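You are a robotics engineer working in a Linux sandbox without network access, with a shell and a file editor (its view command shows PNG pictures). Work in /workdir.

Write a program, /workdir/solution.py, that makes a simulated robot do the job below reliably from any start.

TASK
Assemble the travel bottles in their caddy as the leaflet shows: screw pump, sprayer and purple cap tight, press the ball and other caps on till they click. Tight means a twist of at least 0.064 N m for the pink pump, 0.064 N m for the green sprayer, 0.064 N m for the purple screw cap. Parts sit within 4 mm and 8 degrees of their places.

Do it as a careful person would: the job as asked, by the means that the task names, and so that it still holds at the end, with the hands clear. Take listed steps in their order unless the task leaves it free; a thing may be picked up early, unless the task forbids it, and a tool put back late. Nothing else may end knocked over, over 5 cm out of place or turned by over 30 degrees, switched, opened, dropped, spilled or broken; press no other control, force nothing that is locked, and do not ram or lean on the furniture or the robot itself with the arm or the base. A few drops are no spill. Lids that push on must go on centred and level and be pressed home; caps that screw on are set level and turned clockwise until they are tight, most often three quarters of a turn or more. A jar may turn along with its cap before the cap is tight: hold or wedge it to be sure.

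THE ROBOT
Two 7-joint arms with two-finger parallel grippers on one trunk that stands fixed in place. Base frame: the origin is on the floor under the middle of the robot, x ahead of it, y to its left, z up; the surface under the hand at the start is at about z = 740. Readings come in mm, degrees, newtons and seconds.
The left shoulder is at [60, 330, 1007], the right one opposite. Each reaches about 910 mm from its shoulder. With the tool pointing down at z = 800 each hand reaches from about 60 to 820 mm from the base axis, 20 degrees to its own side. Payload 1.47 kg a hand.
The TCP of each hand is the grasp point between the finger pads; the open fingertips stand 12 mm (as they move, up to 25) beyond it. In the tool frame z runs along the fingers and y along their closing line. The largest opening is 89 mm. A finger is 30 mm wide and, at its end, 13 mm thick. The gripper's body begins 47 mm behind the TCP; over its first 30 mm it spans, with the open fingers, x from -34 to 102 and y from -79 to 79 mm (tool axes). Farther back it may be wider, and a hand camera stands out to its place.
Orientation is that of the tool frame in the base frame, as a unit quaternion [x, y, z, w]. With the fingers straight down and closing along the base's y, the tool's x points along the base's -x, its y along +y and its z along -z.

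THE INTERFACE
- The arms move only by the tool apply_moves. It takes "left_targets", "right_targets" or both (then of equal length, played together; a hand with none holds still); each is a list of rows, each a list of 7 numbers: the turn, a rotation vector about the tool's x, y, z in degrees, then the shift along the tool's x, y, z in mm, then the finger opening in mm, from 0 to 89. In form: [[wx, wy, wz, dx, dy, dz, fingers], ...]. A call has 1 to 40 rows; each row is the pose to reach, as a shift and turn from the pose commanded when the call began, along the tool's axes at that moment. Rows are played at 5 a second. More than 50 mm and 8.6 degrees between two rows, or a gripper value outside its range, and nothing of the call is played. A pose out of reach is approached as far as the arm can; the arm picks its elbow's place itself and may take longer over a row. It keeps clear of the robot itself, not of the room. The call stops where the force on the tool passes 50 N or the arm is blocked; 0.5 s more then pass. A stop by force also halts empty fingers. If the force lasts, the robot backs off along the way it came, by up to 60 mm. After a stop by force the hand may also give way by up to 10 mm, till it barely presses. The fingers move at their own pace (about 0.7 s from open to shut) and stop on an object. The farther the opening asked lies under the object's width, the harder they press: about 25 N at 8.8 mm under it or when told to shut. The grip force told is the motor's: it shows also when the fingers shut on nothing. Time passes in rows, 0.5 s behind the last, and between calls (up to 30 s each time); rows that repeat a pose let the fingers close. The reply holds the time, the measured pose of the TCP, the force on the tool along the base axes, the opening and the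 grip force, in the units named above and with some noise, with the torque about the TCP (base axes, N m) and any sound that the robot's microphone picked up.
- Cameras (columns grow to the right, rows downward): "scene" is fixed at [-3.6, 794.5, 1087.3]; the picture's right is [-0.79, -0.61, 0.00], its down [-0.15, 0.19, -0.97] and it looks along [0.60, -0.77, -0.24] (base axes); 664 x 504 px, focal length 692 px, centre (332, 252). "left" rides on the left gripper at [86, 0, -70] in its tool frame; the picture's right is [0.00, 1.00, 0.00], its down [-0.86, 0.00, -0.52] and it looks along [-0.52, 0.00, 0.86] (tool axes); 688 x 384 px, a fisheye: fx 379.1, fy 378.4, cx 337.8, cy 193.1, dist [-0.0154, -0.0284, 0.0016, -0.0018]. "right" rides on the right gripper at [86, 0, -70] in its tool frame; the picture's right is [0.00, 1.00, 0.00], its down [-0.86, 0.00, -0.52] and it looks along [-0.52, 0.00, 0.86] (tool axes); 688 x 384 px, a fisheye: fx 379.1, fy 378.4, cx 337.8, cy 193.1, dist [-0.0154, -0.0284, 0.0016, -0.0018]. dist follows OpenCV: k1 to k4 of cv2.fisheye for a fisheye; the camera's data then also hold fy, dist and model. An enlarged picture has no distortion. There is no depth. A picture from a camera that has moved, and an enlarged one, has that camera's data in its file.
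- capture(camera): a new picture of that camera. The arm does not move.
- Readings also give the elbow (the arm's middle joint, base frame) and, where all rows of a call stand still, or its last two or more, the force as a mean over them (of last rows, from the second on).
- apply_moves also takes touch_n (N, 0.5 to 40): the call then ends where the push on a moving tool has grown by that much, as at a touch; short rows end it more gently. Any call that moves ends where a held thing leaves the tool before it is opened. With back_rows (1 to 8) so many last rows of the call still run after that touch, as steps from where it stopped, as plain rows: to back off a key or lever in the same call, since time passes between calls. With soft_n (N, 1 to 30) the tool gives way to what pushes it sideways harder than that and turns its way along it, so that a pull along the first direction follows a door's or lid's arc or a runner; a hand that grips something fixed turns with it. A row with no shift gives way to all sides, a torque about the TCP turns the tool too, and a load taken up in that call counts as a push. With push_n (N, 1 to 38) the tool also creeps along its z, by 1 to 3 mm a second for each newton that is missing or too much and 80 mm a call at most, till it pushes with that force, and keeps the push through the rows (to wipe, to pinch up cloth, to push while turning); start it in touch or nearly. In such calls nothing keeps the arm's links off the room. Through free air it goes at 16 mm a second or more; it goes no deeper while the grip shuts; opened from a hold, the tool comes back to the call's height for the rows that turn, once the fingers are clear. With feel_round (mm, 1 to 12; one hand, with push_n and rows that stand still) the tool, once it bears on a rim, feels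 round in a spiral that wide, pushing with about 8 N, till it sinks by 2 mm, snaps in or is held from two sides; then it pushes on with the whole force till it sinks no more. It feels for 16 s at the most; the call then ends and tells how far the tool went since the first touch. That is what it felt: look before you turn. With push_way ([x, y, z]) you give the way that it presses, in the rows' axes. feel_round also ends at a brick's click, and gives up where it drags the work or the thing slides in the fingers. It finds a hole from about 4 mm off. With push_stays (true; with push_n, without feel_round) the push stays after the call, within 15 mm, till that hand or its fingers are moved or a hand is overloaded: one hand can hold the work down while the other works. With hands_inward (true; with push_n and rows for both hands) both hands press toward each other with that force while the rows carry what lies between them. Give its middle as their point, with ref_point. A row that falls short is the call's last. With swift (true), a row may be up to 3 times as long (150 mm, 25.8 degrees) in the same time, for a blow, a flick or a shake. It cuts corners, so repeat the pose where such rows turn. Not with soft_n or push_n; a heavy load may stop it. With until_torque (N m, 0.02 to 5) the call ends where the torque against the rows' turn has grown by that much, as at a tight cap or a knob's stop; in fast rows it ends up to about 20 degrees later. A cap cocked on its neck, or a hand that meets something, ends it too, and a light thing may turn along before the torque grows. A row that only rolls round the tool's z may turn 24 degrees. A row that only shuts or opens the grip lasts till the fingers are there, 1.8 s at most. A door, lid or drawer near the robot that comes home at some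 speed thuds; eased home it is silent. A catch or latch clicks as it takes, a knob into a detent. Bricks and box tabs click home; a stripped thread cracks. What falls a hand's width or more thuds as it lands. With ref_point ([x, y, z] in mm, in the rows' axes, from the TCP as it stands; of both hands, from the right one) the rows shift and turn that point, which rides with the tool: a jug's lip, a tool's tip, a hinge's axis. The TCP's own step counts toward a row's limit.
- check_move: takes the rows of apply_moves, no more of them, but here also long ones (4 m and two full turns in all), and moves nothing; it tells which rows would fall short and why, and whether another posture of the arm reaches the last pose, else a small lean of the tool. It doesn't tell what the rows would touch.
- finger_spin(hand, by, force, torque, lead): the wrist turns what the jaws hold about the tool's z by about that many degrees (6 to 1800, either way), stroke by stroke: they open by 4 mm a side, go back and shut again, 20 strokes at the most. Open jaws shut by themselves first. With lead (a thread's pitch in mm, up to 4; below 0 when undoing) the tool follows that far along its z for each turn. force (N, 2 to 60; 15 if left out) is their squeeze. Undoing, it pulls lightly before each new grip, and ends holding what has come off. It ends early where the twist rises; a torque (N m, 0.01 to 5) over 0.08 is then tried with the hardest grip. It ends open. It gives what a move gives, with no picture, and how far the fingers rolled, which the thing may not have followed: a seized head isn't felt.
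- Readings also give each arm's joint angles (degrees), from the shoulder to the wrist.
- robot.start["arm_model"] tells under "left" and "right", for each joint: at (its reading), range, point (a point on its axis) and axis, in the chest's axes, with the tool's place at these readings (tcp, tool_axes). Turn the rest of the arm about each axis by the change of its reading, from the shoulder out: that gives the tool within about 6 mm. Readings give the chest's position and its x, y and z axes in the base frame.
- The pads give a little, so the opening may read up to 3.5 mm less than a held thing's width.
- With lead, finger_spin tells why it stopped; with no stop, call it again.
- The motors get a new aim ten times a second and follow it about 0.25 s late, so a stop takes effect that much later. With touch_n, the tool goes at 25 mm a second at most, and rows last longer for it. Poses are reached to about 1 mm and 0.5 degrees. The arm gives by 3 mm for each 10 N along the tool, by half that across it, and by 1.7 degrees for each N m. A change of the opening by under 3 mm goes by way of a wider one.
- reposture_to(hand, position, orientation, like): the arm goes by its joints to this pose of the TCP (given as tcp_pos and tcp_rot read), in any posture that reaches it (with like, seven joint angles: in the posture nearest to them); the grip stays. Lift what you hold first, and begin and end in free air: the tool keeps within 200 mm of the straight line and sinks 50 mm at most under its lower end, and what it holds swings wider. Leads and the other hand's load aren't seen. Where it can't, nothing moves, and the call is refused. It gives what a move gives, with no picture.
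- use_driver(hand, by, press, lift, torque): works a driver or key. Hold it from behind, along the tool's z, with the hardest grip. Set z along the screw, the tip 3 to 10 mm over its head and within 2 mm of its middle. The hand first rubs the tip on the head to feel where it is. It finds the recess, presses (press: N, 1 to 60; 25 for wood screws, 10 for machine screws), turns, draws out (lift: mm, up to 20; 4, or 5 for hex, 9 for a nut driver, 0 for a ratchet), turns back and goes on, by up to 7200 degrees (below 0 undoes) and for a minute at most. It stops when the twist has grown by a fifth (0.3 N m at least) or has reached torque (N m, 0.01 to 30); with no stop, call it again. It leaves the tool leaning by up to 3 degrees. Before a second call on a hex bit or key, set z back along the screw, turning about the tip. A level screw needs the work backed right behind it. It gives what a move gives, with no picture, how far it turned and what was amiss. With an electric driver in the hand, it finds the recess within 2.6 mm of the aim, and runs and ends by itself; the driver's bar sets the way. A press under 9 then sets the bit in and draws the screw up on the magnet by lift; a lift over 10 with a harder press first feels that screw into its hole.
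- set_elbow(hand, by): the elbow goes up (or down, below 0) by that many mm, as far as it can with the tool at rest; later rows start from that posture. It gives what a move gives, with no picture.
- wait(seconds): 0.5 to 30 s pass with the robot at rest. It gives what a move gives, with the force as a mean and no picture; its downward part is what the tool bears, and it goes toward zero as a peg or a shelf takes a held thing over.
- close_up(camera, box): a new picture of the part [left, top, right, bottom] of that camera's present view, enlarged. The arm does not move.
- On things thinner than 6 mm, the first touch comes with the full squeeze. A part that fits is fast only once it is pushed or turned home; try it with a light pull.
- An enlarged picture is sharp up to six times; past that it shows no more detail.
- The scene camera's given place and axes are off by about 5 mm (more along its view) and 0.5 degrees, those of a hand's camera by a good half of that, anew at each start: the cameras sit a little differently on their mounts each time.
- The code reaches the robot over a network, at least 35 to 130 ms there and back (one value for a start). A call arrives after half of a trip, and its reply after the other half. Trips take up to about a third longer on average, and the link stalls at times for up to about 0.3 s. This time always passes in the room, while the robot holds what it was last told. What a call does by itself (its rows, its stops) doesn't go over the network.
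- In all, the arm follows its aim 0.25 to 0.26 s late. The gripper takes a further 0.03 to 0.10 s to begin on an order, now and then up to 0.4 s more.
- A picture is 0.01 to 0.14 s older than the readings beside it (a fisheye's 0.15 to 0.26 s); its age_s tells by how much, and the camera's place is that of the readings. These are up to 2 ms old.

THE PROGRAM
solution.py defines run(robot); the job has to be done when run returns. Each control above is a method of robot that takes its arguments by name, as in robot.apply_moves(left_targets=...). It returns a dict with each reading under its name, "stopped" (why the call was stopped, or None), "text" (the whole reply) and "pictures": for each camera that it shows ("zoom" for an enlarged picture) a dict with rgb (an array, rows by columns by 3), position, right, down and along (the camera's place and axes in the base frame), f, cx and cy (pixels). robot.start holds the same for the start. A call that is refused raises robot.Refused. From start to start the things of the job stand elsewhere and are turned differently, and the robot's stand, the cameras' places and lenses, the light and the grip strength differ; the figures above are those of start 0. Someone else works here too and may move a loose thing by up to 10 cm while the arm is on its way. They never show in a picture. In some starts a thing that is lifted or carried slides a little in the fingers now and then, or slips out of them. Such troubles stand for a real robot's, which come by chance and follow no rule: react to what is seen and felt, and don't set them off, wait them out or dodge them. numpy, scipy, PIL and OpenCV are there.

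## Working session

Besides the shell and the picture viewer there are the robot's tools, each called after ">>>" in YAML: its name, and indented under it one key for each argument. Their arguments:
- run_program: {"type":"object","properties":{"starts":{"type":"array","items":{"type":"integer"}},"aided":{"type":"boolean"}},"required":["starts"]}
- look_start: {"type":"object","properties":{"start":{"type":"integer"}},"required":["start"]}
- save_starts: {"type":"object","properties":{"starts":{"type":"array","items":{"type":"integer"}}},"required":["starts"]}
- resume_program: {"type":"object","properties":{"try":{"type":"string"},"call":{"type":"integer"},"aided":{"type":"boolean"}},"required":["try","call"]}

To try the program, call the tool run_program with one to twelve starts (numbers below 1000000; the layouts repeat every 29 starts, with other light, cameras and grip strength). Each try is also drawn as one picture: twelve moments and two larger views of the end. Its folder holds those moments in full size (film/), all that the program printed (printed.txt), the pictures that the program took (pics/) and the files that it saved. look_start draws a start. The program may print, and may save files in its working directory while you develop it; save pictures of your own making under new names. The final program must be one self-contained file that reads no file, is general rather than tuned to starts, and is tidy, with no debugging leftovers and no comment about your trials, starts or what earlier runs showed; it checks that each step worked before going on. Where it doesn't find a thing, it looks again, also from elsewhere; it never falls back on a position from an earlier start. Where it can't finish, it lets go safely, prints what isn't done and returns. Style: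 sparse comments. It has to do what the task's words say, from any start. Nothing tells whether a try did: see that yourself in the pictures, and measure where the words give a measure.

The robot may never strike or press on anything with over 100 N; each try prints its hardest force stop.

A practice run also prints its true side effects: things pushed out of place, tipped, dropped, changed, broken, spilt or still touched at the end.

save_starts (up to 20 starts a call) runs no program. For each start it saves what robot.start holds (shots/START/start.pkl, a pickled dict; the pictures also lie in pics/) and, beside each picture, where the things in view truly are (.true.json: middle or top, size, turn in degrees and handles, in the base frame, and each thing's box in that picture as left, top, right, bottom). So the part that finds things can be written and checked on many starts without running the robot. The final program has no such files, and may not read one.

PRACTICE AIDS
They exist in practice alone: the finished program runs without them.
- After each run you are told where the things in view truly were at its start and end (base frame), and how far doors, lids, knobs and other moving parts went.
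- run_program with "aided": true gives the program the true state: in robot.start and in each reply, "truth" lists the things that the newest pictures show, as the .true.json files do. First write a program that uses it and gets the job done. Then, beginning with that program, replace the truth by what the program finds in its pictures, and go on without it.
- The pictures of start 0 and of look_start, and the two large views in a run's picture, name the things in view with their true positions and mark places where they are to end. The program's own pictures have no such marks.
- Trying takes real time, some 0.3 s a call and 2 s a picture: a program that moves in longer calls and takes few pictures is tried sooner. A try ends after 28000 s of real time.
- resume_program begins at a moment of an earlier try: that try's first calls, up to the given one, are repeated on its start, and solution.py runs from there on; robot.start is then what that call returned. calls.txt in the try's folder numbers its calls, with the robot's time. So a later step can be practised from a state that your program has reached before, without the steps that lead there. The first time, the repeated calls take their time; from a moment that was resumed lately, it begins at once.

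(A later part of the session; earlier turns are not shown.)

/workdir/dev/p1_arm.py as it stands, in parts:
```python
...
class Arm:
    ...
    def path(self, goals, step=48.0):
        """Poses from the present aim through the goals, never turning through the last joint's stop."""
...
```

```bash
cd /workdir && cat dev/p1_arm.py && cat dev/collect.py && cat dev/cat.py
```

```text
"""Assembles the travel bottle set: bottles into the caddy, pump, sprayer, ball, screw cap, press caps."""
import time

import cv2
import numpy as np
from scipy import ndimage
from scipy.optimize import least_squares
from scipy.spatial.transform import Rotation

UP = np.array([0.0, 0.0, 1.0])
DOWN_TOOL = np.diag([-1.0, 1.0, -1.0])
LENS = np.array([86.0, 0.0, -70.0])
LENS_AXES = np.array([[0.0, 1.0, 0.0], [-0.855, 0.0, -0.5186], [-0.5186, 0.0, 0.855]])
ARM_REACH = 636.0


class Trouble(Exception):
    """A step did not go as planned."""


def unit(v):
    v = np.asarray(v, float)
    return v / np.maximum(np.linalg.norm(v, axis=-1, keepdims=True), 1e-9)


def turn(rotvec):
    return Rotation.from_rotvec(rotvec, degrees=True).as_matrix()


def rotvec(matrix):
    return Rotation.from_matrix(matrix).as_rotvec(degrees=True)


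def heading(degrees):
    a = np.radians(degrees)
    return np.stack([np.cos(a), np.sin(a), np.zeros_like(a)], -1)


def bearing(v):
    return np.degrees(np.arctan2(v[..., 1], v[..., 0]))


def wrap(degrees):
    return (degrees + 180.0) % 360.0 - 180.0


def angle(a, b):
    return np.degrees(np.arccos(np.clip(np.sum(unit(a) * unit(b), -1), -1, 1)))


def swing(a, b):
    """Rotation vector of the shortest turn from direction a to direction b."""
    return unit(np.cross(a, b)) * np.asarray(angle(a, b))[..., None]


def attitude(yaw, lean=(0.0, 0.0, 0.0)):
    """Tool axes: pointing down with the camera towards the bearing yaw, then leant by a rotation vector."""
    return turn(lean) @ turn(np.multiply.outer(np.asarray(yaw) - 180.0, UP)) @ DOWN_TOOL


def yaw_and_lean(R):
    lean = swing(-UP, R[..., :, 2])
    return bearing(np.einsum('...ji,...j->...i', turn(lean), R[..., :, 0])), lean


def fingertip(opening):
    """How far the fingertips stand beyond the TCP; they swing on 55 mm links."""
    return np.sqrt(55.0 ** 2 - (opening / 2 - 9.0) ** 2) - 30.0


class Arm:
    def __init__(self, job, side):
        self.job, self.robot, self.side = job, job.robot, side
        self.sign = 1.0 if side == 'left' else -1.0
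        start = self.robot.start
        self.shoulder = np.array(start['chest position']) + start['arm_model'][side]['point'][0]
        self.aim_p, self.aim_R = self.pose()
        self.opening = 89.0
        self.mount = np.zeros(6)

    def reading(self, name):
        return self.job.reply[f'{self.side}_{name}']

    def pose(self):
        return np.array(self.reading('tcp_pos')), Rotation.from_quat(self.reading('tcp_rot')).as_matrix()

    def outward(self, p):
        return bearing(np.asarray(p) - self.shoulder)

    def stretch(self, p, R):
        """Distance from the shoulder to the wrist for a tool pose."""
        z = R[..., :, 2]
        d = p - 247.0 * z - self.shoulder
        along = np.sum(d * z, -1)
        across = np.linalg.norm(d - along[..., None] * z, axis=-1)
        return np.hypot(across - 76.0, along)

    def wrist(self, p, R, near=0.0):
        """The camera's bearing from the outward direction; the last joint ends at about half a turn."""
        return near + wrap(yaw_and_lean(R)[0] - self.outward(p) - near)

    def wrist_now(self):
        return self.wrist(self.aim_p, self.aim_R, self.sign * self.reading('joint angles')[6])

    def path(self, goals, step=48.0):
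        """Poses from the present aim through the goals, never turning through the last joint's stop."""
        p0, R0, w0 = self.aim_p, self.aim_R, self.wrist_now()
        poses = []
        for p1, R1 in goals:
            w1 = self.wrist(p1, R1, w0)
            if abs(w1) > 172 and abs(w1) > abs(w0) + 5:
                w1 = wrap(w1)
            yaw0, yaw1 = self.outward(p0) + w0, self.outward(p1) + w1
            lean0, lean1 = yaw_and_lean(R0)[1], yaw_and_lean(R1)[1]
            tilt = np.linalg.norm(lean1 - lean0)
            n = int(max(np.linalg.norm(p1 - p0) / step, tilt / 6.0)) + 1
            spare = np.sqrt(max((8.0 * n) ** 2 - tilt ** 2, 0.0)) * (1.0 if tilt < 1 else 0.7)
            roll = np.sign(yaw1 - yaw0) * max(abs(yaw1 - yaw0) - spare, 0.0)
            if abs(roll) > 16:
                rolls = int(abs(roll) / 23.0) + 1
            else:
                n, roll, rolls = n + int(np.ceil(abs(roll) / 4.0)), 0.0, 0
            first = p0[2] >= p1[2] - 20 and abs(w1) < abs(w0) or p0[2] > p1[2] + 20
            if first:
                poses += [(p0, attitude(yaw0 + roll * k / rolls, lean0)) for k in range(1, rolls + 1)]
            a, b = (yaw0 + roll, yaw1) if first else (yaw0, yaw1 - roll)
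            for t in np.arange(1, n + 1) / n:
                poses.append((p0 + t * (p1 - p0), attitude(a + t * (b - a), lean0 + t * (lean1 - lean0))))
            if not first:
                poses += [(p1, attitude(b + roll * k / rolls, lean1)) for k in range(1, rolls + 1)]
            p0, R0, w0 = p1, R1, w1
        return poses

    def rows(self, poses):
        return [[*rotvec(self.aim_R.T @ R).tolist(), *(self.aim_R.T @ (p - self.aim_p)).tolist(), float(self.opening)]
                for p, R in poses]

    def can_follow(self, poses):
        picked = poses[::-(len(poses) // 40 + 1)][::-1]
        try:
            reply = self.robot.check_move(**{f'{self.side}_targets': self.rows(picked)})
        except self.robot.Refused:
            return False
        return 'fall short' not in reply['text']

    def play(self, poses, **options):
        """Runs the poses; returns why they were cut short, or None."""
        for k in range(0, len(poses), 40):
            chunk = poses[k:k + 40]
            reply = self.job.call('apply_moves', **{f'{self.side}_targets': self.rows(chunk)}, **options)
            cut = self.arrived(chunk[-1], reply, 'push_n' in options)
            if cut:
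                return cut
        return None

    def arrived(self, goal, reply, pushed=False):
        """Keeps track of the commanded pose, which the rows of the next call start from."""
        p, R = self.pose()
        cut = reply['stopped'] or ('out of reach' if f'{self.side} hand out of reach' in reply['text'] else None)
        self.aim_p, self.aim_R = goal
        if cut or pushed:
            self.aim_p = p
            if angle(R[:, 0], self.aim_R[:, 0]) > 0.5 or angle(R[:, 2], self.aim_R[:, 2]) > 1.0:
                self.aim_R = R
        elif np.linalg.norm(self.reading('contact_force')) < 2.5:
            miss = p - self.aim_p
            self.aim_p = self.aim_p + np.where(abs(miss) > 3.0, 0.8, 0.2) * miss
            slant = rotvec(R @ self.aim_R.T)
            self.aim_R = turn(slant * (1.0 if np.linalg.norm(slant) > 1.0 else 0.3)) @ self.aim_R
        return cut

    def go(self, p=None, R=None, step=48.0, **options):
        goal = (self.aim_p if p is None else np.asarray(p, float), self.aim_R if R is None else R)
        return self.play(self.path([goal], step), **options)

    def grip(self, opening):
        self.opening = opening
        self.play([(self.aim_p, self.aim_R)])
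        return self.reading('width')
import sys,pickle,time
exec(open('/workdir/dev/p1_arm.py').read())
class Job:
    def __init__(s,robot):
        s.robot=robot; s.reply=robot.start; s.arms=[Arm(s,'left'),Arm(s,'right')]; s.data=[]
    def call(s,name,**k):
        r=getattr(s.robot,name)(**k)
        if 'left_tcp_pos' in r: s.reply=r
        extra=[l for l in r['text'].split('\n') if not l.startswith(('left_','right_','chest','time','left joints','right joints'))]
        print(name,r.get('time'),[len(v) for a,v in k.items() if 'targets' in a],extra)
        return r
    def together(s,goals):
        paths=[a.path([g]) for a,g in zip(s.arms,goals)]
        n=max(map(len,paths)); paths=[p+p[-1:]*(n-len(p)) for p in paths]
        r=s.call('apply_moves',**{a.side+'_targets':a.rows(p) for a,p in zip(s.arms,paths)})
        for a,p in zip(s.arms,paths): a.arrived(p[-1],r)
    def keep(s,tag,arm,r,key):
        pic=dict(r['pictures'][key]); pic['rgb']=cv2.imencode('.png',pic['rgb'])[1]
        s.data.append(dict(tag=tag,side=arm.side,pic=pic,pose=arm.pose(),width=arm.reading('width'),truth=r.get('truth'),joints=arm.reading('joint angles')))
    def zoom(s,tag,arm,P,half):
        p,R=arm.pose(); v=LENS_AXES@(R.T@(P-p)-LENS); r=np.hypot(*v[:2]); u=379*np.arctan2(r,v[2])*v[:2]/r+[344,192]; a=379*half/np.linalg.norm(v)
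        time.sleep(.2)
        s.keep(tag,arm,s.robot.close_up(camera=arm.side,box=[int(max(0,u[0]-a)),int(max(0,u[1]-a)),int(min(688,u[0]+a)),int(min(384,u[1]+a))]),'zoom')
def run(robot):
    t0=time.time(); J=Job(robot); T={t['name']:t for t in robot.start['truth']}
    for a in J.arms: J.keep('start',a,robot.start,a.side)
    for x,y,z,w,lean in ((400,300,1060,-125,0),(560,330,1040,-60,0),(600,170,1060,0,0),(400,170,1060,0,30),(330,200,1000,95,0)):
        goals=[]
        for a in J.arms:
            p=np.array([x,y*a.sign,z],float); yaw=a.outward(p)+w*a.sign if w else 0
            if w==-125: yaw=-150*a.sign
            if w==-60: yaw=-90*a.sign
            if w==95: yaw=90*a.sign
            goals.append((p,attitude(yaw,-lean*heading(np.array(yaw+90.)))))
        J.together(goals); time.sleep(.2)
        for a in J.arms:
            r=robot.capture(camera=a.side); J.keep('survey',a,r,a.side); print(a.pose()[0],a.reading('joint angles'))
            T.update({t['name']:t for t in r['truth']})
    def park(a): a.play(a.path([(np.r_[a.aim_p[:2],1000],a.aim_R),(np.array([300,420*a.sign,1050.]),attitude(20*a.sign))]))
    names=['white bottle caddy','pink travel bottle','green travel bottle','purple travel bottle','pink pump','green sprayer','white roller ball','purple screw cap','pink bottle cap','green bottle cap']
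    park(J.arms[1])
    for a in J.arms:
        for n in sorted(names,key=lambda n:-a.sign*T[n]['centre'][1]):
            P=np.array(T[n]['centre'])
            if (P[1]>0)!=(a.sign>0): continue
            o=a.outward(P); p=np.r_[P[:2],905]
            far=np.linalg.norm(p-a.shoulder)
            if far>660: p=p-(far-660)*heading(o)
            p[0]=min(p[0],T['blue felt board']['centre'][0]+150)
            half=110 if 'caddy' in n else 70
            a.go(p,attitude(o-70*a.sign)); J.zoom(n,a,P,half)
            p=p-60*heading(o)+[0,0,-15]
            a.go(p,attitude(o-120*a.sign)); J.zoom(n,a,P,half)
        park(a)
    pickle.dump(J.data,open('data.pkl','wb')); print('real',t0,time.time())
import sys,cv2,numpy as np
def cat(out,files,cols=2,scale=1.0):
    ims=[cv2.imread(f) if isinstance(f,str) else f for f in files]
    if scale!=1: ims=[cv2.resize(i,None,fx=scale,fy=scale,interpolation=cv2.INTER_AREA if scale<1 else cv2.INTER_CUBIC) for i in ims]
    H=max(i.shape[0] for i in ims);W=max(i.shape[1] for i in ims)
    ims=[cv2.copyMakeBorder(i,0,H-i.shape[0],0,W-i.shape[1],0) for i in ims]
    while len(ims)%cols: ims.append(np.zeros_like(ims[0]))
    cv2.imwrite(out,np.vstack([np.hstack(ims[i:i+cols]) for i in range(0,len(ims),cols)]))
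if __name__=='__main__':
    cat('/workdir/dev/v.png',sys.argv[3:],int(sys.argv[1]),float(sys.argv[2]))
```

```bash
cd /workdir && cat > dev/dl.py <<'E'
import pickle,cv2,numpy as np
def load(run):
    D=pickle.load(open(f'/workdir/runs/{run}/data.pkl','rb'))
    for d in D:
        d['pic']['rgb']=cv2.imdecode(d['pic']['rgb'],1)
    return D
E
python3 - <<'E'
import sys; sys.path.insert(0,'/workdir/dev')
from dl import *; from cat import cat
D=load('013_start29')
for d in D: print(d['tag'],d['side'],d['pic']['rgb'].shape,np.round(d['pose'][0]),{k:v for k,v in d['pic'].items() if k in('f','cx','cy','age_s')})
cat('/workdir/dev/v.png',[d['pic']['rgb'][...,::-1].copy() for d in D if d['tag'] in('survey','start')],3,1)
print(D[2]['truth'][:3])
E
```

```text
start left (384, 688, 3) [ 463.  399. 1013.] {'f': 379.1, 'cx': 337.8, 'cy': 193.1, 'age_s': 0.206}
start right (384, 688, 3) [ 451. -103. 1053.] {'f': 379.1, 'cx': 337.8, 'cy': 193.1, 'age_s': 0.204}
survey left (384, 688, 3) [ 400.  298. 1060.] {'f': 379.1, 'cx': 337.8, 'cy': 193.1, 'age_s': 0.198}
survey right (384, 688, 3) [ 397. -300. 1061.] {'f': 379.1, 'cx': 337.8, 'cy': 193.1, 'age_s': 0.209}
survey left (384, 688, 3) [ 562.  330. 1042.] {'f': 379.1, 'cx': 337.8, 'cy': 193.1, 'age_s': 0.208}
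survey right (384, 688, 3) [ 560. -331. 1040.] {'f': 379.1, 'cx': 337.8, 'cy': 193.1, 'age_s': 0.206}
survey left (384, 688, 3) [ 599.  171. 1060.] {'f': 379.1, 'cx': 337.8, 'cy': 193.1, 'age_s': 0.214}
survey right (384, 688, 3) [ 600. -169. 1060.] {'f': 379.1, 'cx': 337.8, 'cy': 193.1, 'age_s': 0.215}
survey left (384, 688, 3) [ 401.  170. 1060.] {'f': 379.1, 'cx': 337.8, 'cy': 193.1, 'age_s': 0.191}
survey right (384, 688, 3) [ 401. -170. 1061.] {'f': 379.1, 'cx': 337.8, 'cy': 193.1, 'age_s': 0.202}
survey left (384, 688, 3) [ 331.  199. 1000.] {'f': 379.1, 'cx': 337.8, 'cy': 193.1, 'age_s': 0.204}
survey right (384, 688, 3) [ 331. -201. 1000.] {'f': 379.1, 'cx': 337.8, 'cy': 193.1, 'age_s': 0.215}
pink travel bottle left (688, 688, 3) [591. 356. 905.] {'f': 903.2, 'cx': 332.8, 'cy': 469.1, 'age_s': 0.2}
pink travel bottle left (688, 688, 3) [532. 354. 890.] {'f': 897.9, 'cx': 594.6, 'cy': 296.3, 'age_s': 0.195}
white bottle caddy left (688, 688, 3) [444. 234. 904.] {'f': 580.4, 'cx': 335.2, 'cy': 420.9, 'age_s': 0.194}
white bottle caddy left (688, 688, 3) [386. 249. 890.] {'f': 540.5, 'cx': 517.2, 'cy': 360.1, 'age_s': 0.21}
purple screw cap left (688, 688, 3) [617. 186. 905.] {'f': 994.8, 'cx': 326.9, 'cy': 532.3, 'age_s': 0.187}
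purple screw cap left (688, 688, 3) [558. 203. 890.] {'f': 997.4, 'cx': 593.2, 'cy': 368.8, 'age_s': 0.203}
green travel bottle left (688, 688, 3) [673. 162. 906.] {'f': 967.3, 'cx': 482.6, 'cy': 589.7, 'age_s': 0.197}
green travel bottle left (688, 688, 3) [616. 174. 890.] {'f': 1048.3, 'cx': 695.8, 'cy': 298.9, 'age_s': 0.201}
pink pump left (688, 688, 3) [405. 146. 904.] {'f': 1001.3, 'cx': 325.5, 'cy': 528.6, 'age_s': 0.206}
pink pump left (688, 688, 3) [353. 176. 890.] {'f': 1015.1, 'cx': 589.9, 'cy': 364.1, 'age_s': 0.219}
green bottle cap left (688, 688, 3) [558. 135. 906.] {'f': 1006.5, 'cx': 315.6, 'cy': 544.2, 'age_s': 0.201}
green bottle cap left (688, 688, 3) [500. 158. 890.] {'f': 1008.5, 'cx': 592.3, 'cy': 375.6, 'age_s': 0.19}
pink bottle cap left (688, 688, 3) [410.  83. 904.] {'f': 992.9, 'cx': 327.2, 'cy': 538.4, 'age_s': 0.211}
pink bottle cap left (688, 688, 3) [361. 117. 891.] {'f': 1011.8, 'cx': 585.9, 'cy': 365.6, 'age_s': 0.2}
white roller ball left (688, 688, 3) [604.  53. 906.] {'f': 965.5, 'cx': 327.7, 'cy': 525.5, 'age_s': 0.204}
white roller ball left (688, 688, 3) [551.  80. 890.] {'f': 970.4, 'cx': 588.6, 'cy': 350.6, 'age_s': 0.203}
purple travel bottle left (688, 688, 3) [410.  18. 904.] {'f': 901.1, 'cx': 323.9, 'cy': 473.7, 'age_s': 0.208}
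purple travel bottle left (688, 688, 3) [366.  58. 890.] {'f': 891.7, 'cx': 586.9, 'cy': 302.6, 'age_s': 0.208}
green sprayer right (688, 688, 3) [531.  -2. 905.] {'f': 1008.5, 'cx': 315.7, 'cy': 540.9, 'age_s': 0.199}
green sprayer right (688, 688, 3) [483. -36. 889.] {'f': 1001.9, 'cx': 65.4, 'cy': 367.4, 'age_s': 0.203}
[{'name': 'white bottle caddy', 'centre': [445.0, 234.0, 762.0], 'size': [184.0, 56.0, 28.0], 'yaw': -1.0, 'tilt': 0, 'foot_top_z': [748.0, 776.0]}, {'name': 'pink travel bottle', 'centre': [592.0, 358.0, 786.0], 'size': [34.0, 34.0, 76.0], 'yaw': -120.0, 'tilt': 0, 'foot_top_z': [748.0, 824.0]}, {'name': 'green travel bottle', 'centre': [703.0, 155.0, 759.0], 'size': [34.0, 34.0, 76.0], 'yaw': 91.0, 'tilt': 87, 'foot_top_z': [733.0, 784.0]}]
```

View /workdir/dev/v.png

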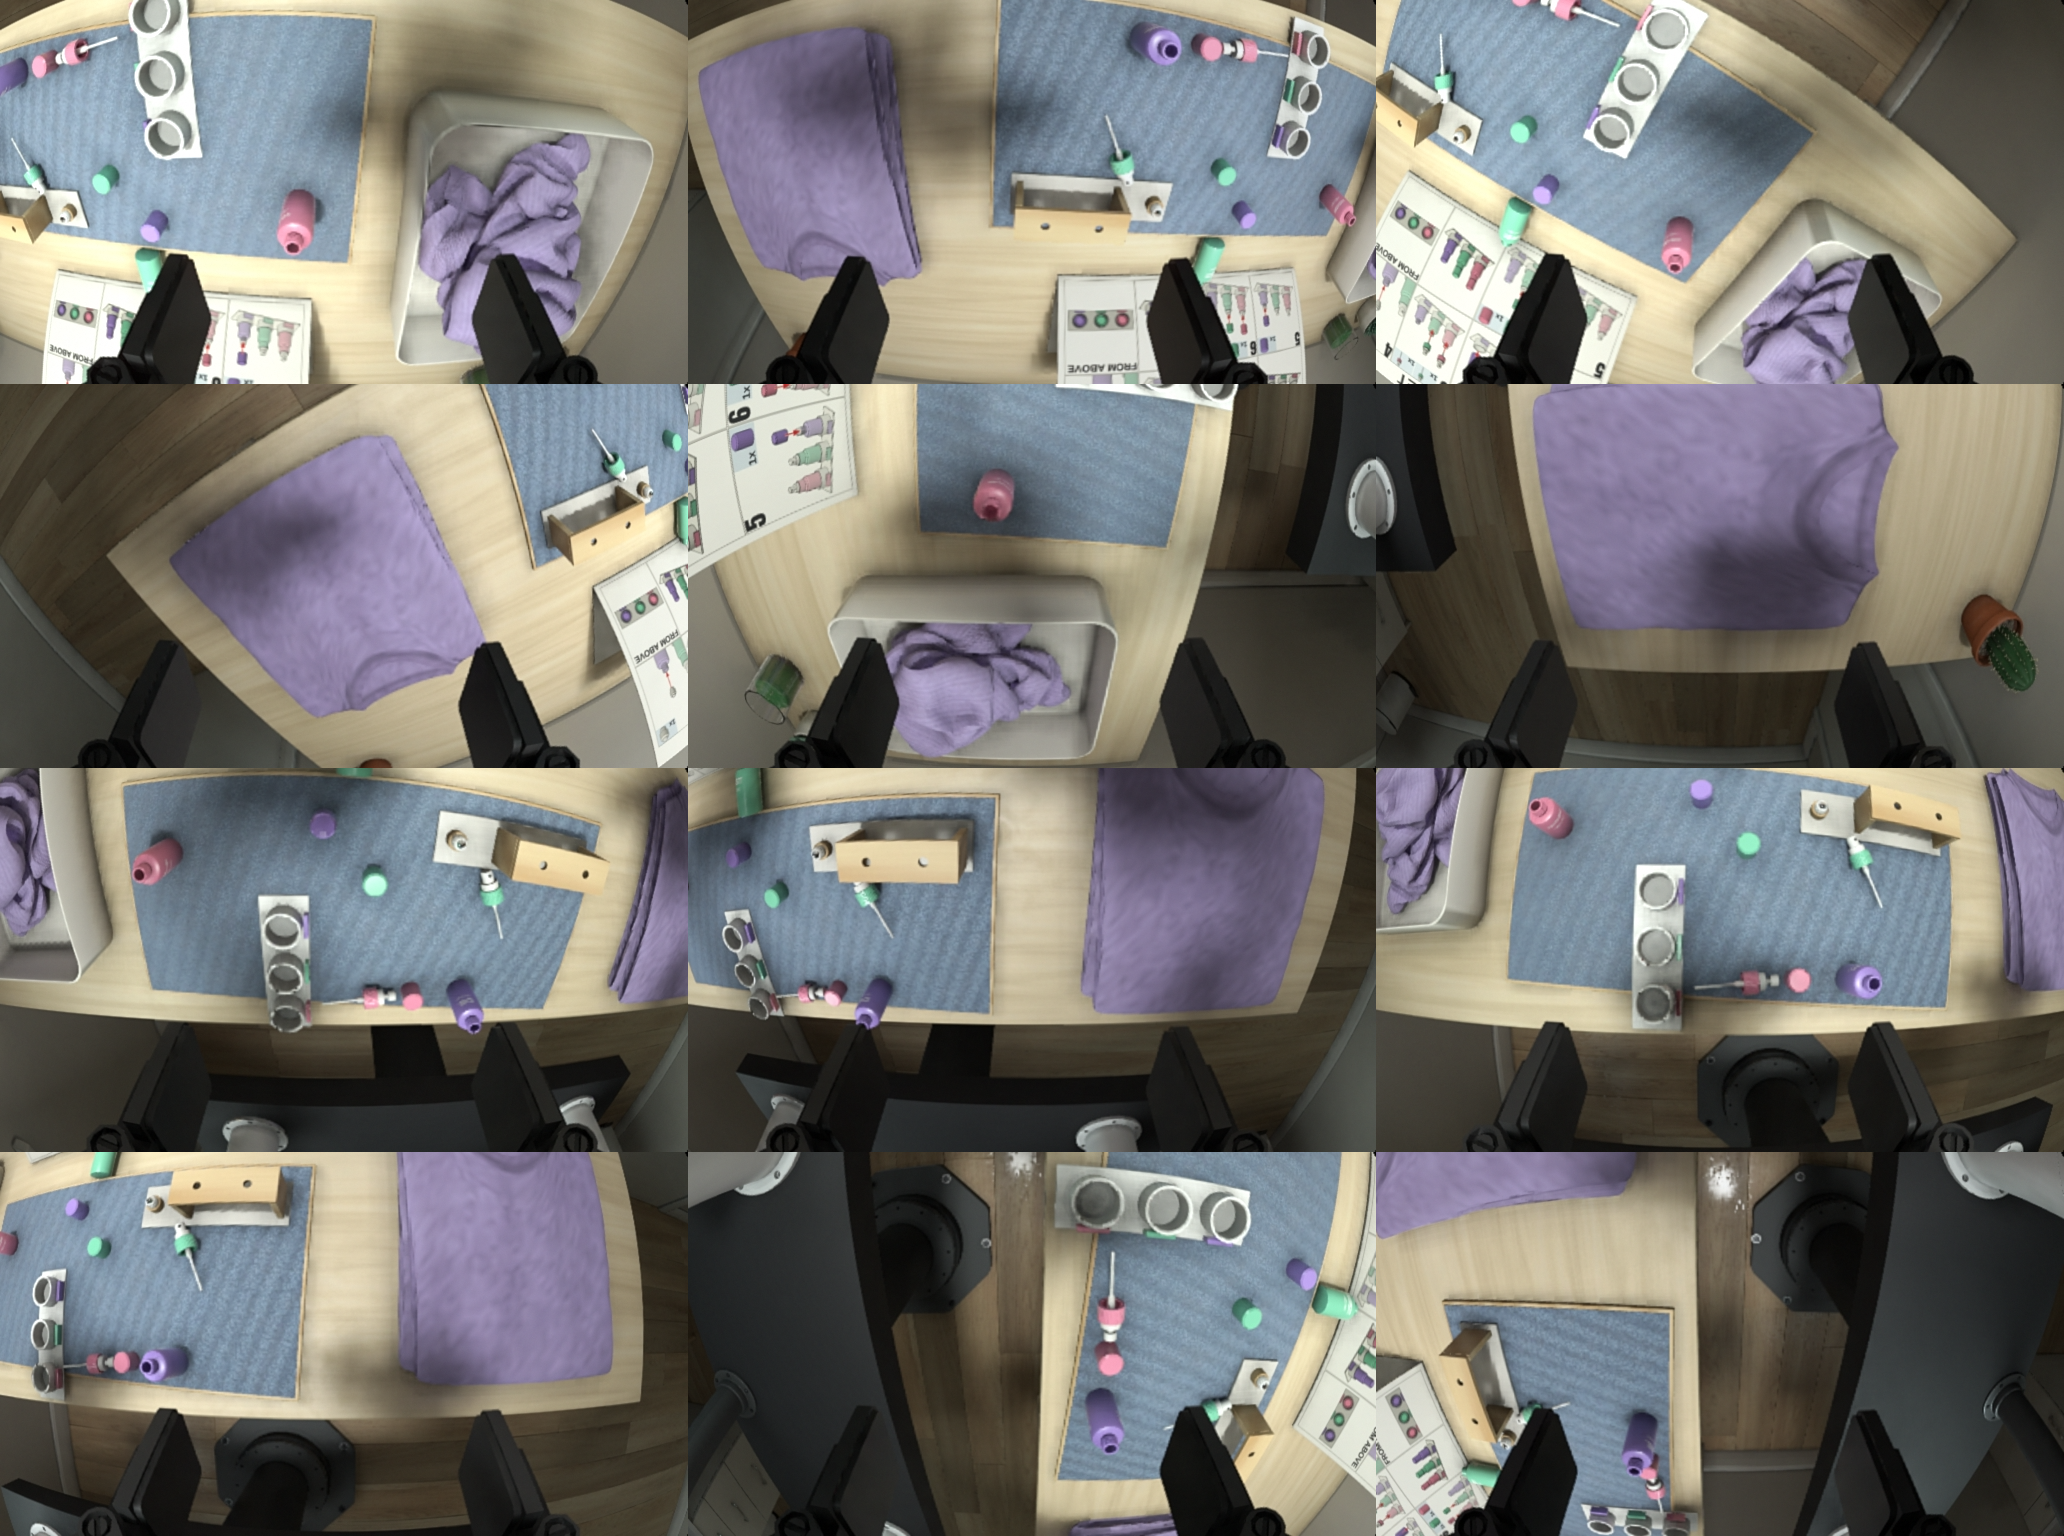

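```bash
cd /workdir && python3 - <<'E'
import sys; sys.path.insert(0,'/workdir/dev')
from dl import *; from cat import cat
D=load('013_start29')
cat('/workdir/dev/v.png',[d['pic']['rgb'][...,::-1].copy() for d in D if d['tag'] not in('survey','start')],5,.58)
D=load('013_start32')
cat('/workdir/dev/v1.png',[d['pic']['rgb'][...,::-1].copy() for d in D if d['tag'] not in('survey','start')],5,.58)
E
```

```text
(no output)
```

View /workdir/dev/v.png

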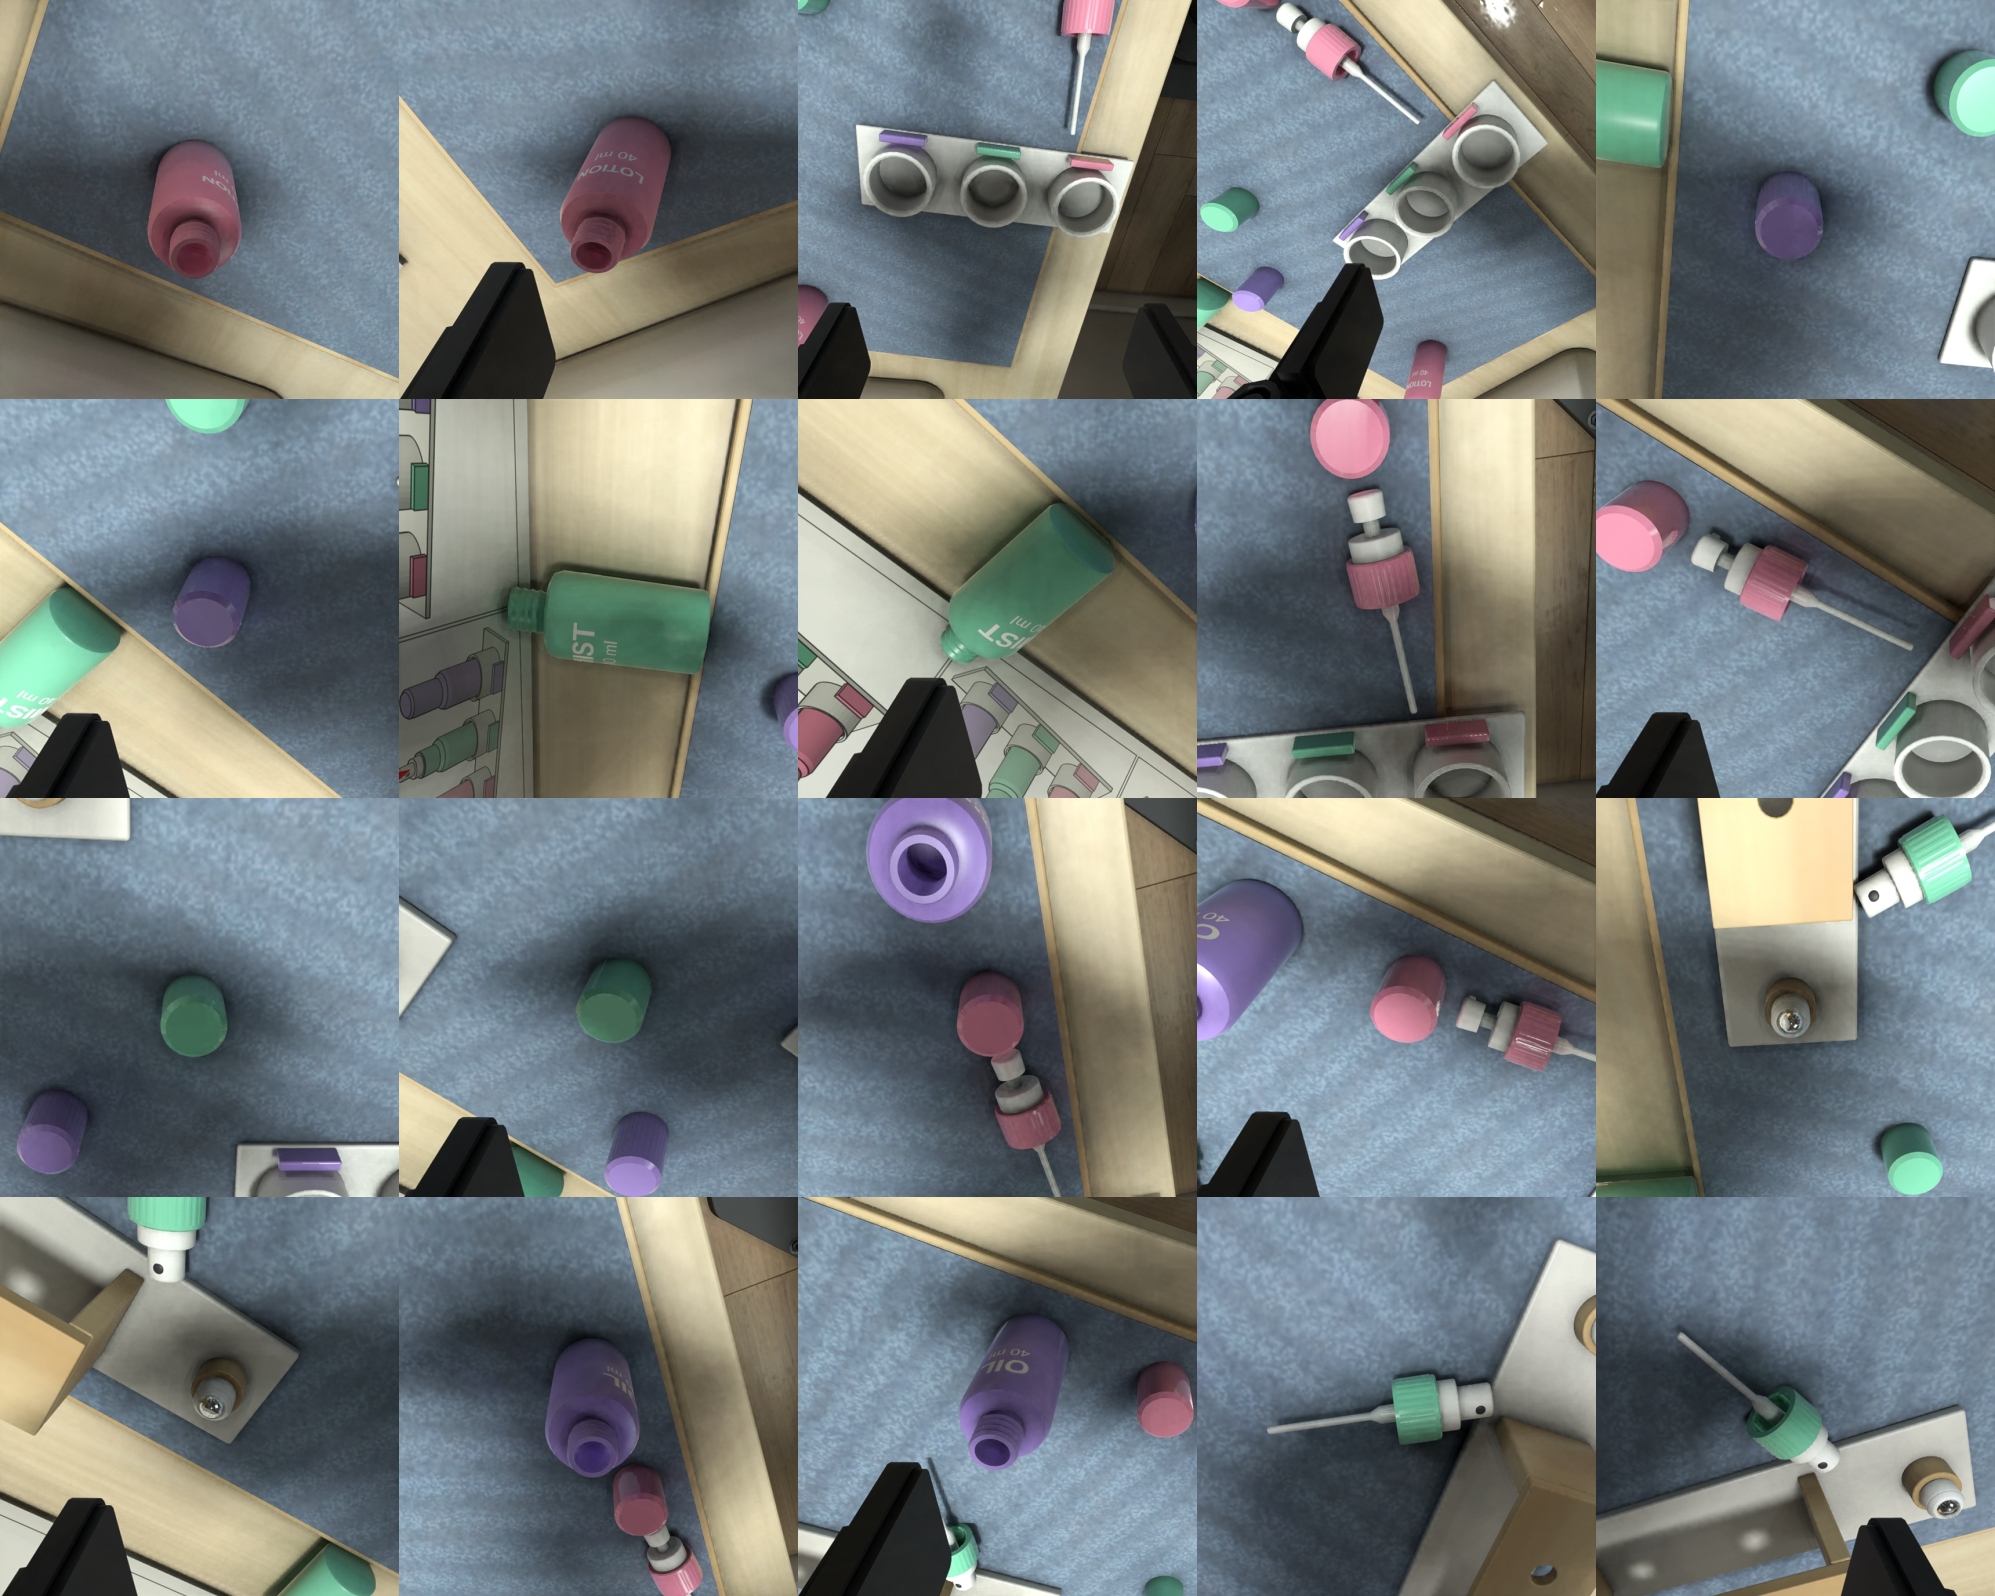

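View /workdir/dev/v1.png

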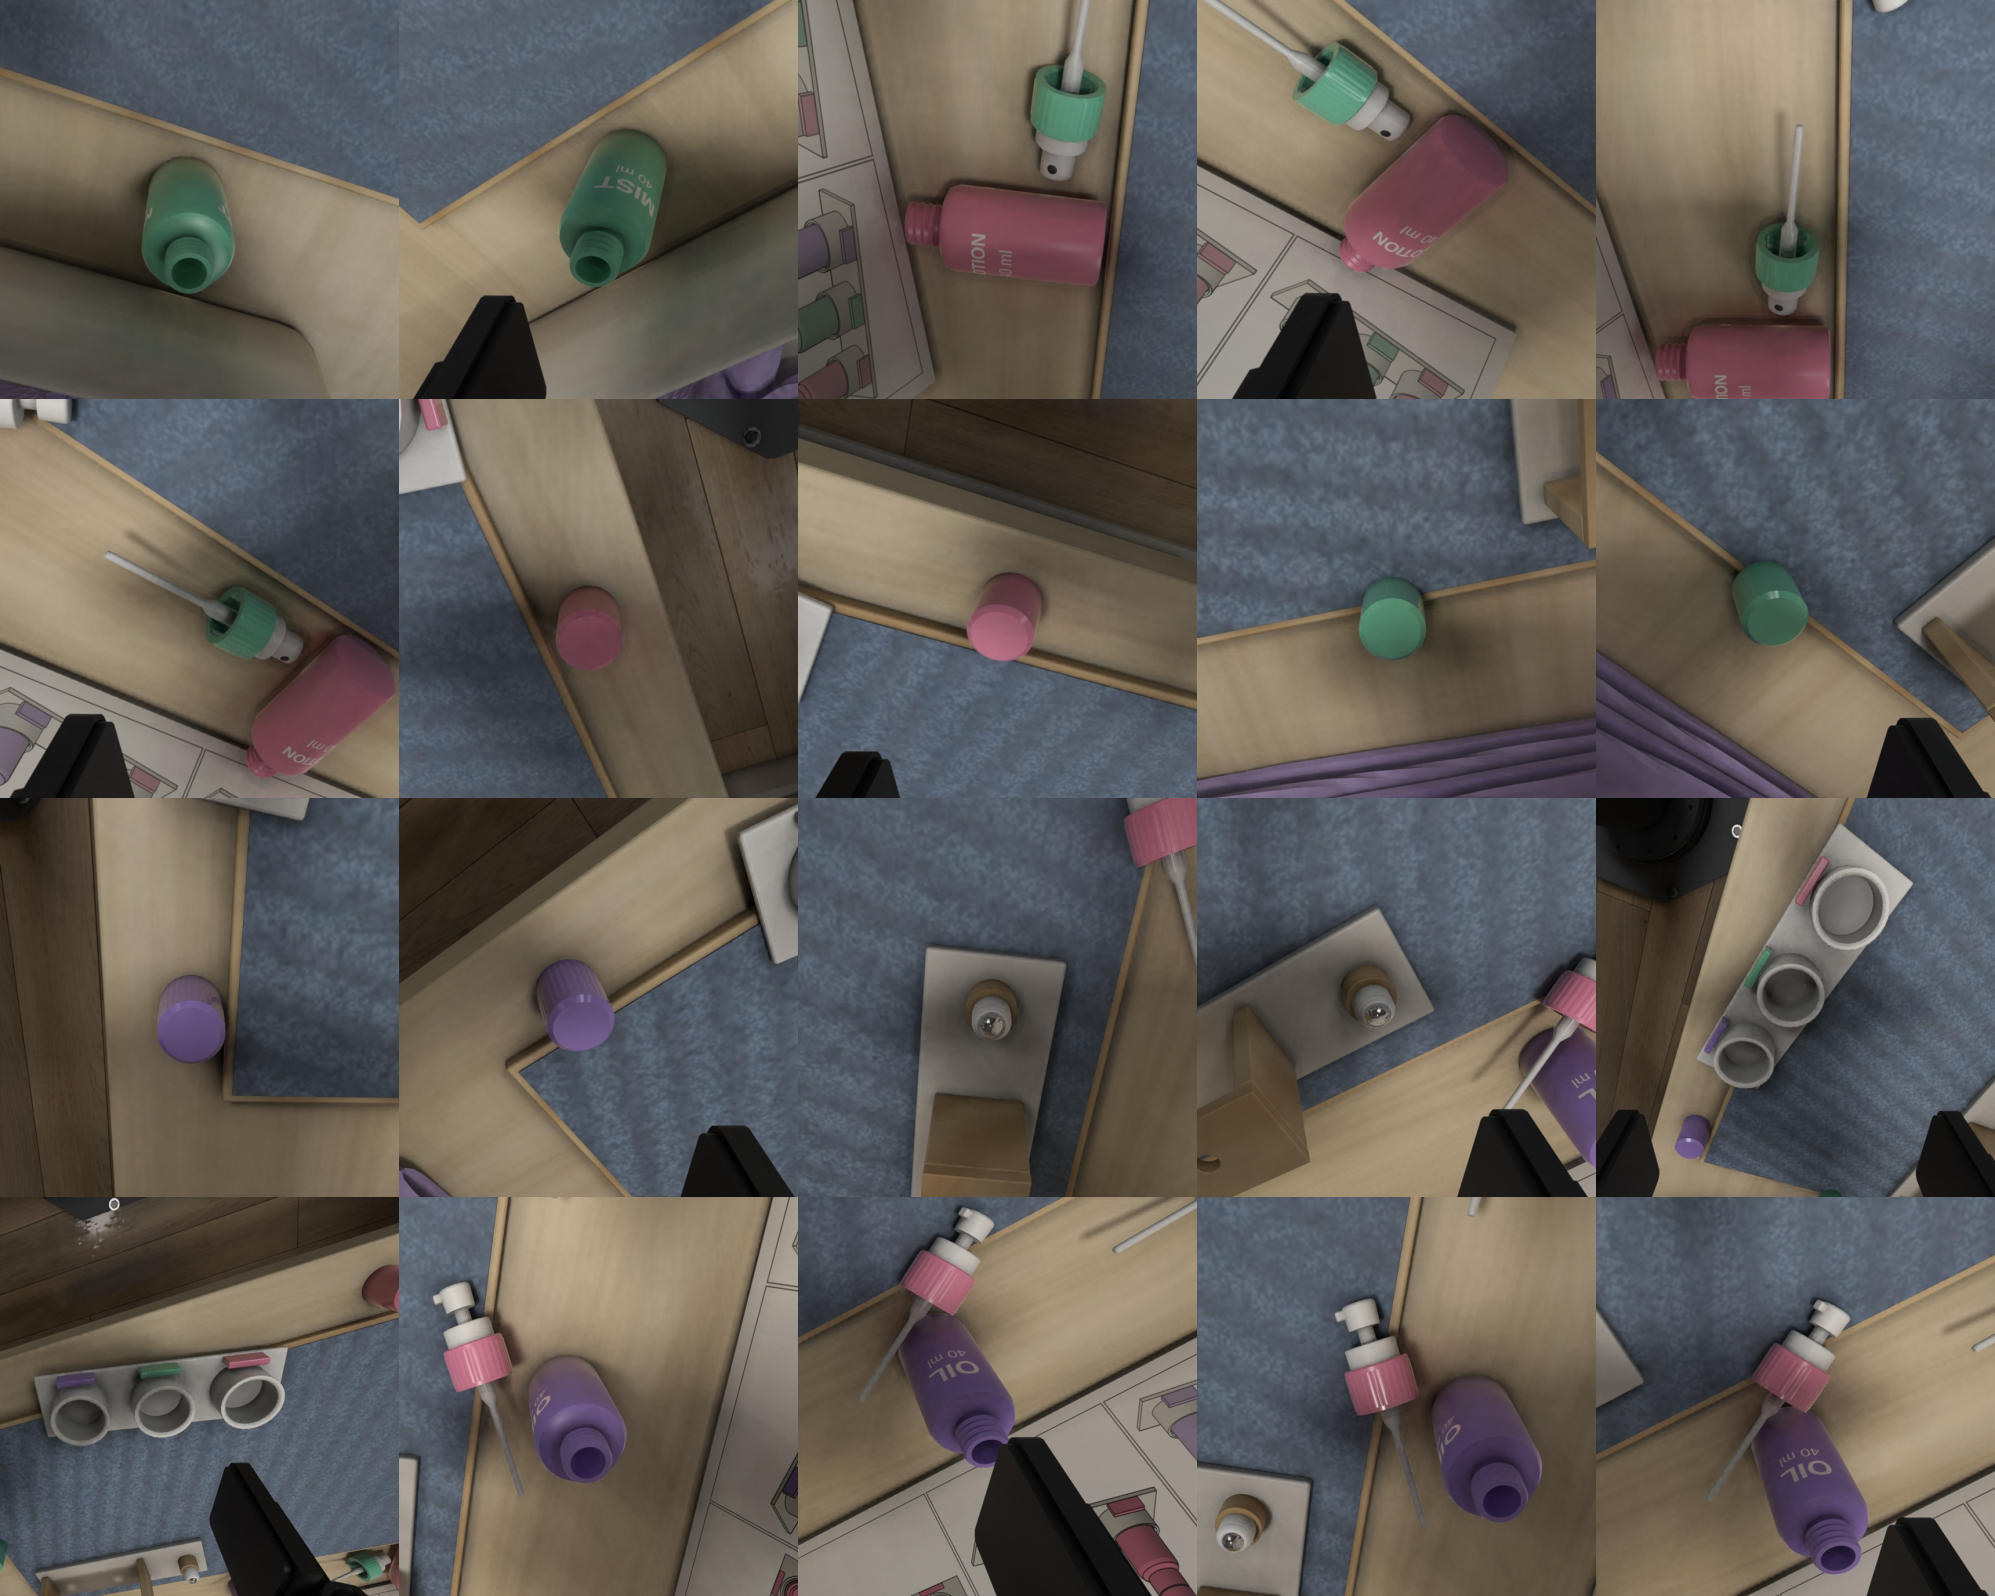

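```bash
cd /workdir && cat > dev/truth.py <<'E'
import json,glob,numpy as np
def truth(k):
    T={}
    for f in glob.glob(f'/workdir/shots/{k%29}/**/*.true.json',recursive=True):
        j=json.load(open(f))
        for t in (j if isinstance(j,list) else j.get('things',j.get('truth'))): T[t['name']]=t
    return T
E
python3 - <<'E'
import sys; sys.path.insert(0,'/workdir/dev')
from truth import *
T=truth(0)
for n,t in T.items(): print(n,{k:v for k,v in t.items() if k not in('name','box')})
names=[n for n in T if not any(w in n for w in('bottle','pump','sprayer','cap','ball','felt'))]
print(names)
for k in range(29):
    T=truth(k); b=T['blue felt board']; B=np.array(b['centre'])
    print(k,B[:2],b['yaw'],*[f"| {(np.array(T[n]['centre'])-B)[:2].astype(int)} {T[n]['yaw']:.0f}" if n in T else '| -' for n in names])
E
```

```text
white bottle caddy {'centre': [445.0, 234.0, 762.0], 'size': [184.0, 56.0, 28.0], 'yaw': -1.0, 'tilt': 0, 'foot_top_z': [748.0, 776.0]}
pink travel bottle {'centre': [592.0, 357.0, 786.0], 'size': [34.0, 34.0, 76.0], 'yaw': -120.0, 'tilt': 0, 'foot_top_z': [748.0, 824.0]}
green travel bottle {'centre': [703.0, 154.0, 759.0], 'size': [34.0, 34.0, 76.0], 'yaw': 91.0, 'tilt': 87, 'foot_top_z': [733.0, 784.0]}
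purple travel bottle {'centre': [410.0, 18.0, 786.0], 'size': [34.0, 34.0, 76.0], 'yaw': -157.0, 'tilt': 0, 'foot_top_z': [748.0, 824.0]}
pink pump {'centre': [406.0, 147.0, 762.0], 'size': [25.0, 25.0, 90.0], 'yaw': 6.0, 'tilt': 94, 'foot_top_z': [743.0, 780.0]}
pink bottle cap {'centre': [410.0, 82.0, 762.0], 'size': [25.0, 25.0, 28.0], 'yaw': 64.0, 'tilt': 0, 'foot_top_z': [748.0, 776.0]}
green sprayer {'centre': [533.0, -2.0, 760.0], 'size': [25.0, 25.0, 88.0], 'yaw': -67.0, 'tilt': 91, 'foot_top_z': [745.0, 776.0]}
green bottle cap {'centre': [556.0, 135.0, 761.0], 'size': [25.0, 25.0, 26.0], 'yaw': -71.0, 'tilt': 0, 'foot_top_z': [748.0, 774.0]}
white roller ball {'centre': [604.0, 52.0, 769.0], 'size': [15.0, 15.0, 21.0], 'yaw': -94.0, 'tilt': 0, 'foot_top_z': [759.0, 780.0]}
purple screw cap {'centre': [617.0, 186.0, 763.0], 'size': [25.0, 25.0, 31.0], 'yaw': -42.0, 'tilt': 0, 'foot_top_z': [748.0, 779.0]}
wooden pump rack {'centre': [599.0, -23.0, 780.0], 'size': [191.0, 56.0, 64.0], 'yaw': -94.0, 'tilt': 0, 'foot_top_z': [748.0, 812.0]}
blue felt board {'centre': [524.0, 142.0, 744.0], 'size': [560.0, 280.0, 8.0], 'yaw': -94.0, 'tilt': 0, 'foot_top_z': [740.0, 748.0]}
folded lilac t-shirt {'centre': [586.0, -379.0, 749.0], 'size': [286.0, 372.0, 20.0], 'yaw': -91.0, 'tilt': 0, 'foot_top_z': [736.0, 762.0]}
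['folded lilac t-shirt']
0 [524. 142.] -94.0 | [  62 -521] -91
1 [485.  60.] -90.0 | [  51 -489] -91
2 [391. 128.] -91.0 | -
3 [485.  10.] -90.0 | [  51 -489] -91
4 [515.  71.] -92.0 | -
5 [496. -84.] -92.0 | -
6 [597.  27.] -90.0 | -
7 [535. -40.] -90.0 | -
8 [564.   2.] -93.0 | -
9 [485.  10.] -90.0 | [  51 -489] -91
10 [385.  60.] -90.0 | -
11 [513. 151.] -91.0 | -
12 [531.  64.] -90.0 | [  55 -493] -91
13 [390.  20.] -95.0 | -
14 [435. 110.] -90.0 | -
15 [460. -77.] -93.0 | -
16 [435. -40.] -90.0 | [  51 -489] -91
17 [535.  60.] -90.0 | [  51 -489] -91
18 [435.  60.] -90.0 | [  34 -494] -89
19 [437. -50.] -89.0 | [  32 -484] -89
20 [535. 110.] -90.0 | -
21 [485. -90.] -90.0 | [  51 -489] -91
22 [488.  78.] -92.0 | [  31 -512] -89
23 [394. 106.] -88.0 | -
24 [585. -90.] -90.0 | -
25 [595. -37.] -90.0 | -
26 [546. 105.] -92.0 | [  23 -489] -89
27 [396.  71.] -93.0 | [  40 -500] -91
28 [585.  60.] -90.0 | -
```

```bash
cd /workdir && python3 - <<'E'
import sys; sys.path.insert(0,'/workdir/dev')
from truth import *
for k in range(29):
    T=truth(k); b=T['blue felt board']; B=np.array(b['centre'])
    names=sorted(n for n in T if not any(w in n for w in('bottle','pump','sprayer','cap','ball','felt','folded')))
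    print(k,b['yaw'],*[f"| {n[:14]} {(np.array(T[n]['centre'])-B).astype(int)} {T[n]['yaw']:.0f} {np.array(T[n]['size']).astype(int)}" for n in names])
E
```

```text
0 -94.0
1 -90.0Traceback (most recent call last):
  File "<stdin>", line 6, in <module>
KeyError: 'yaw'
```

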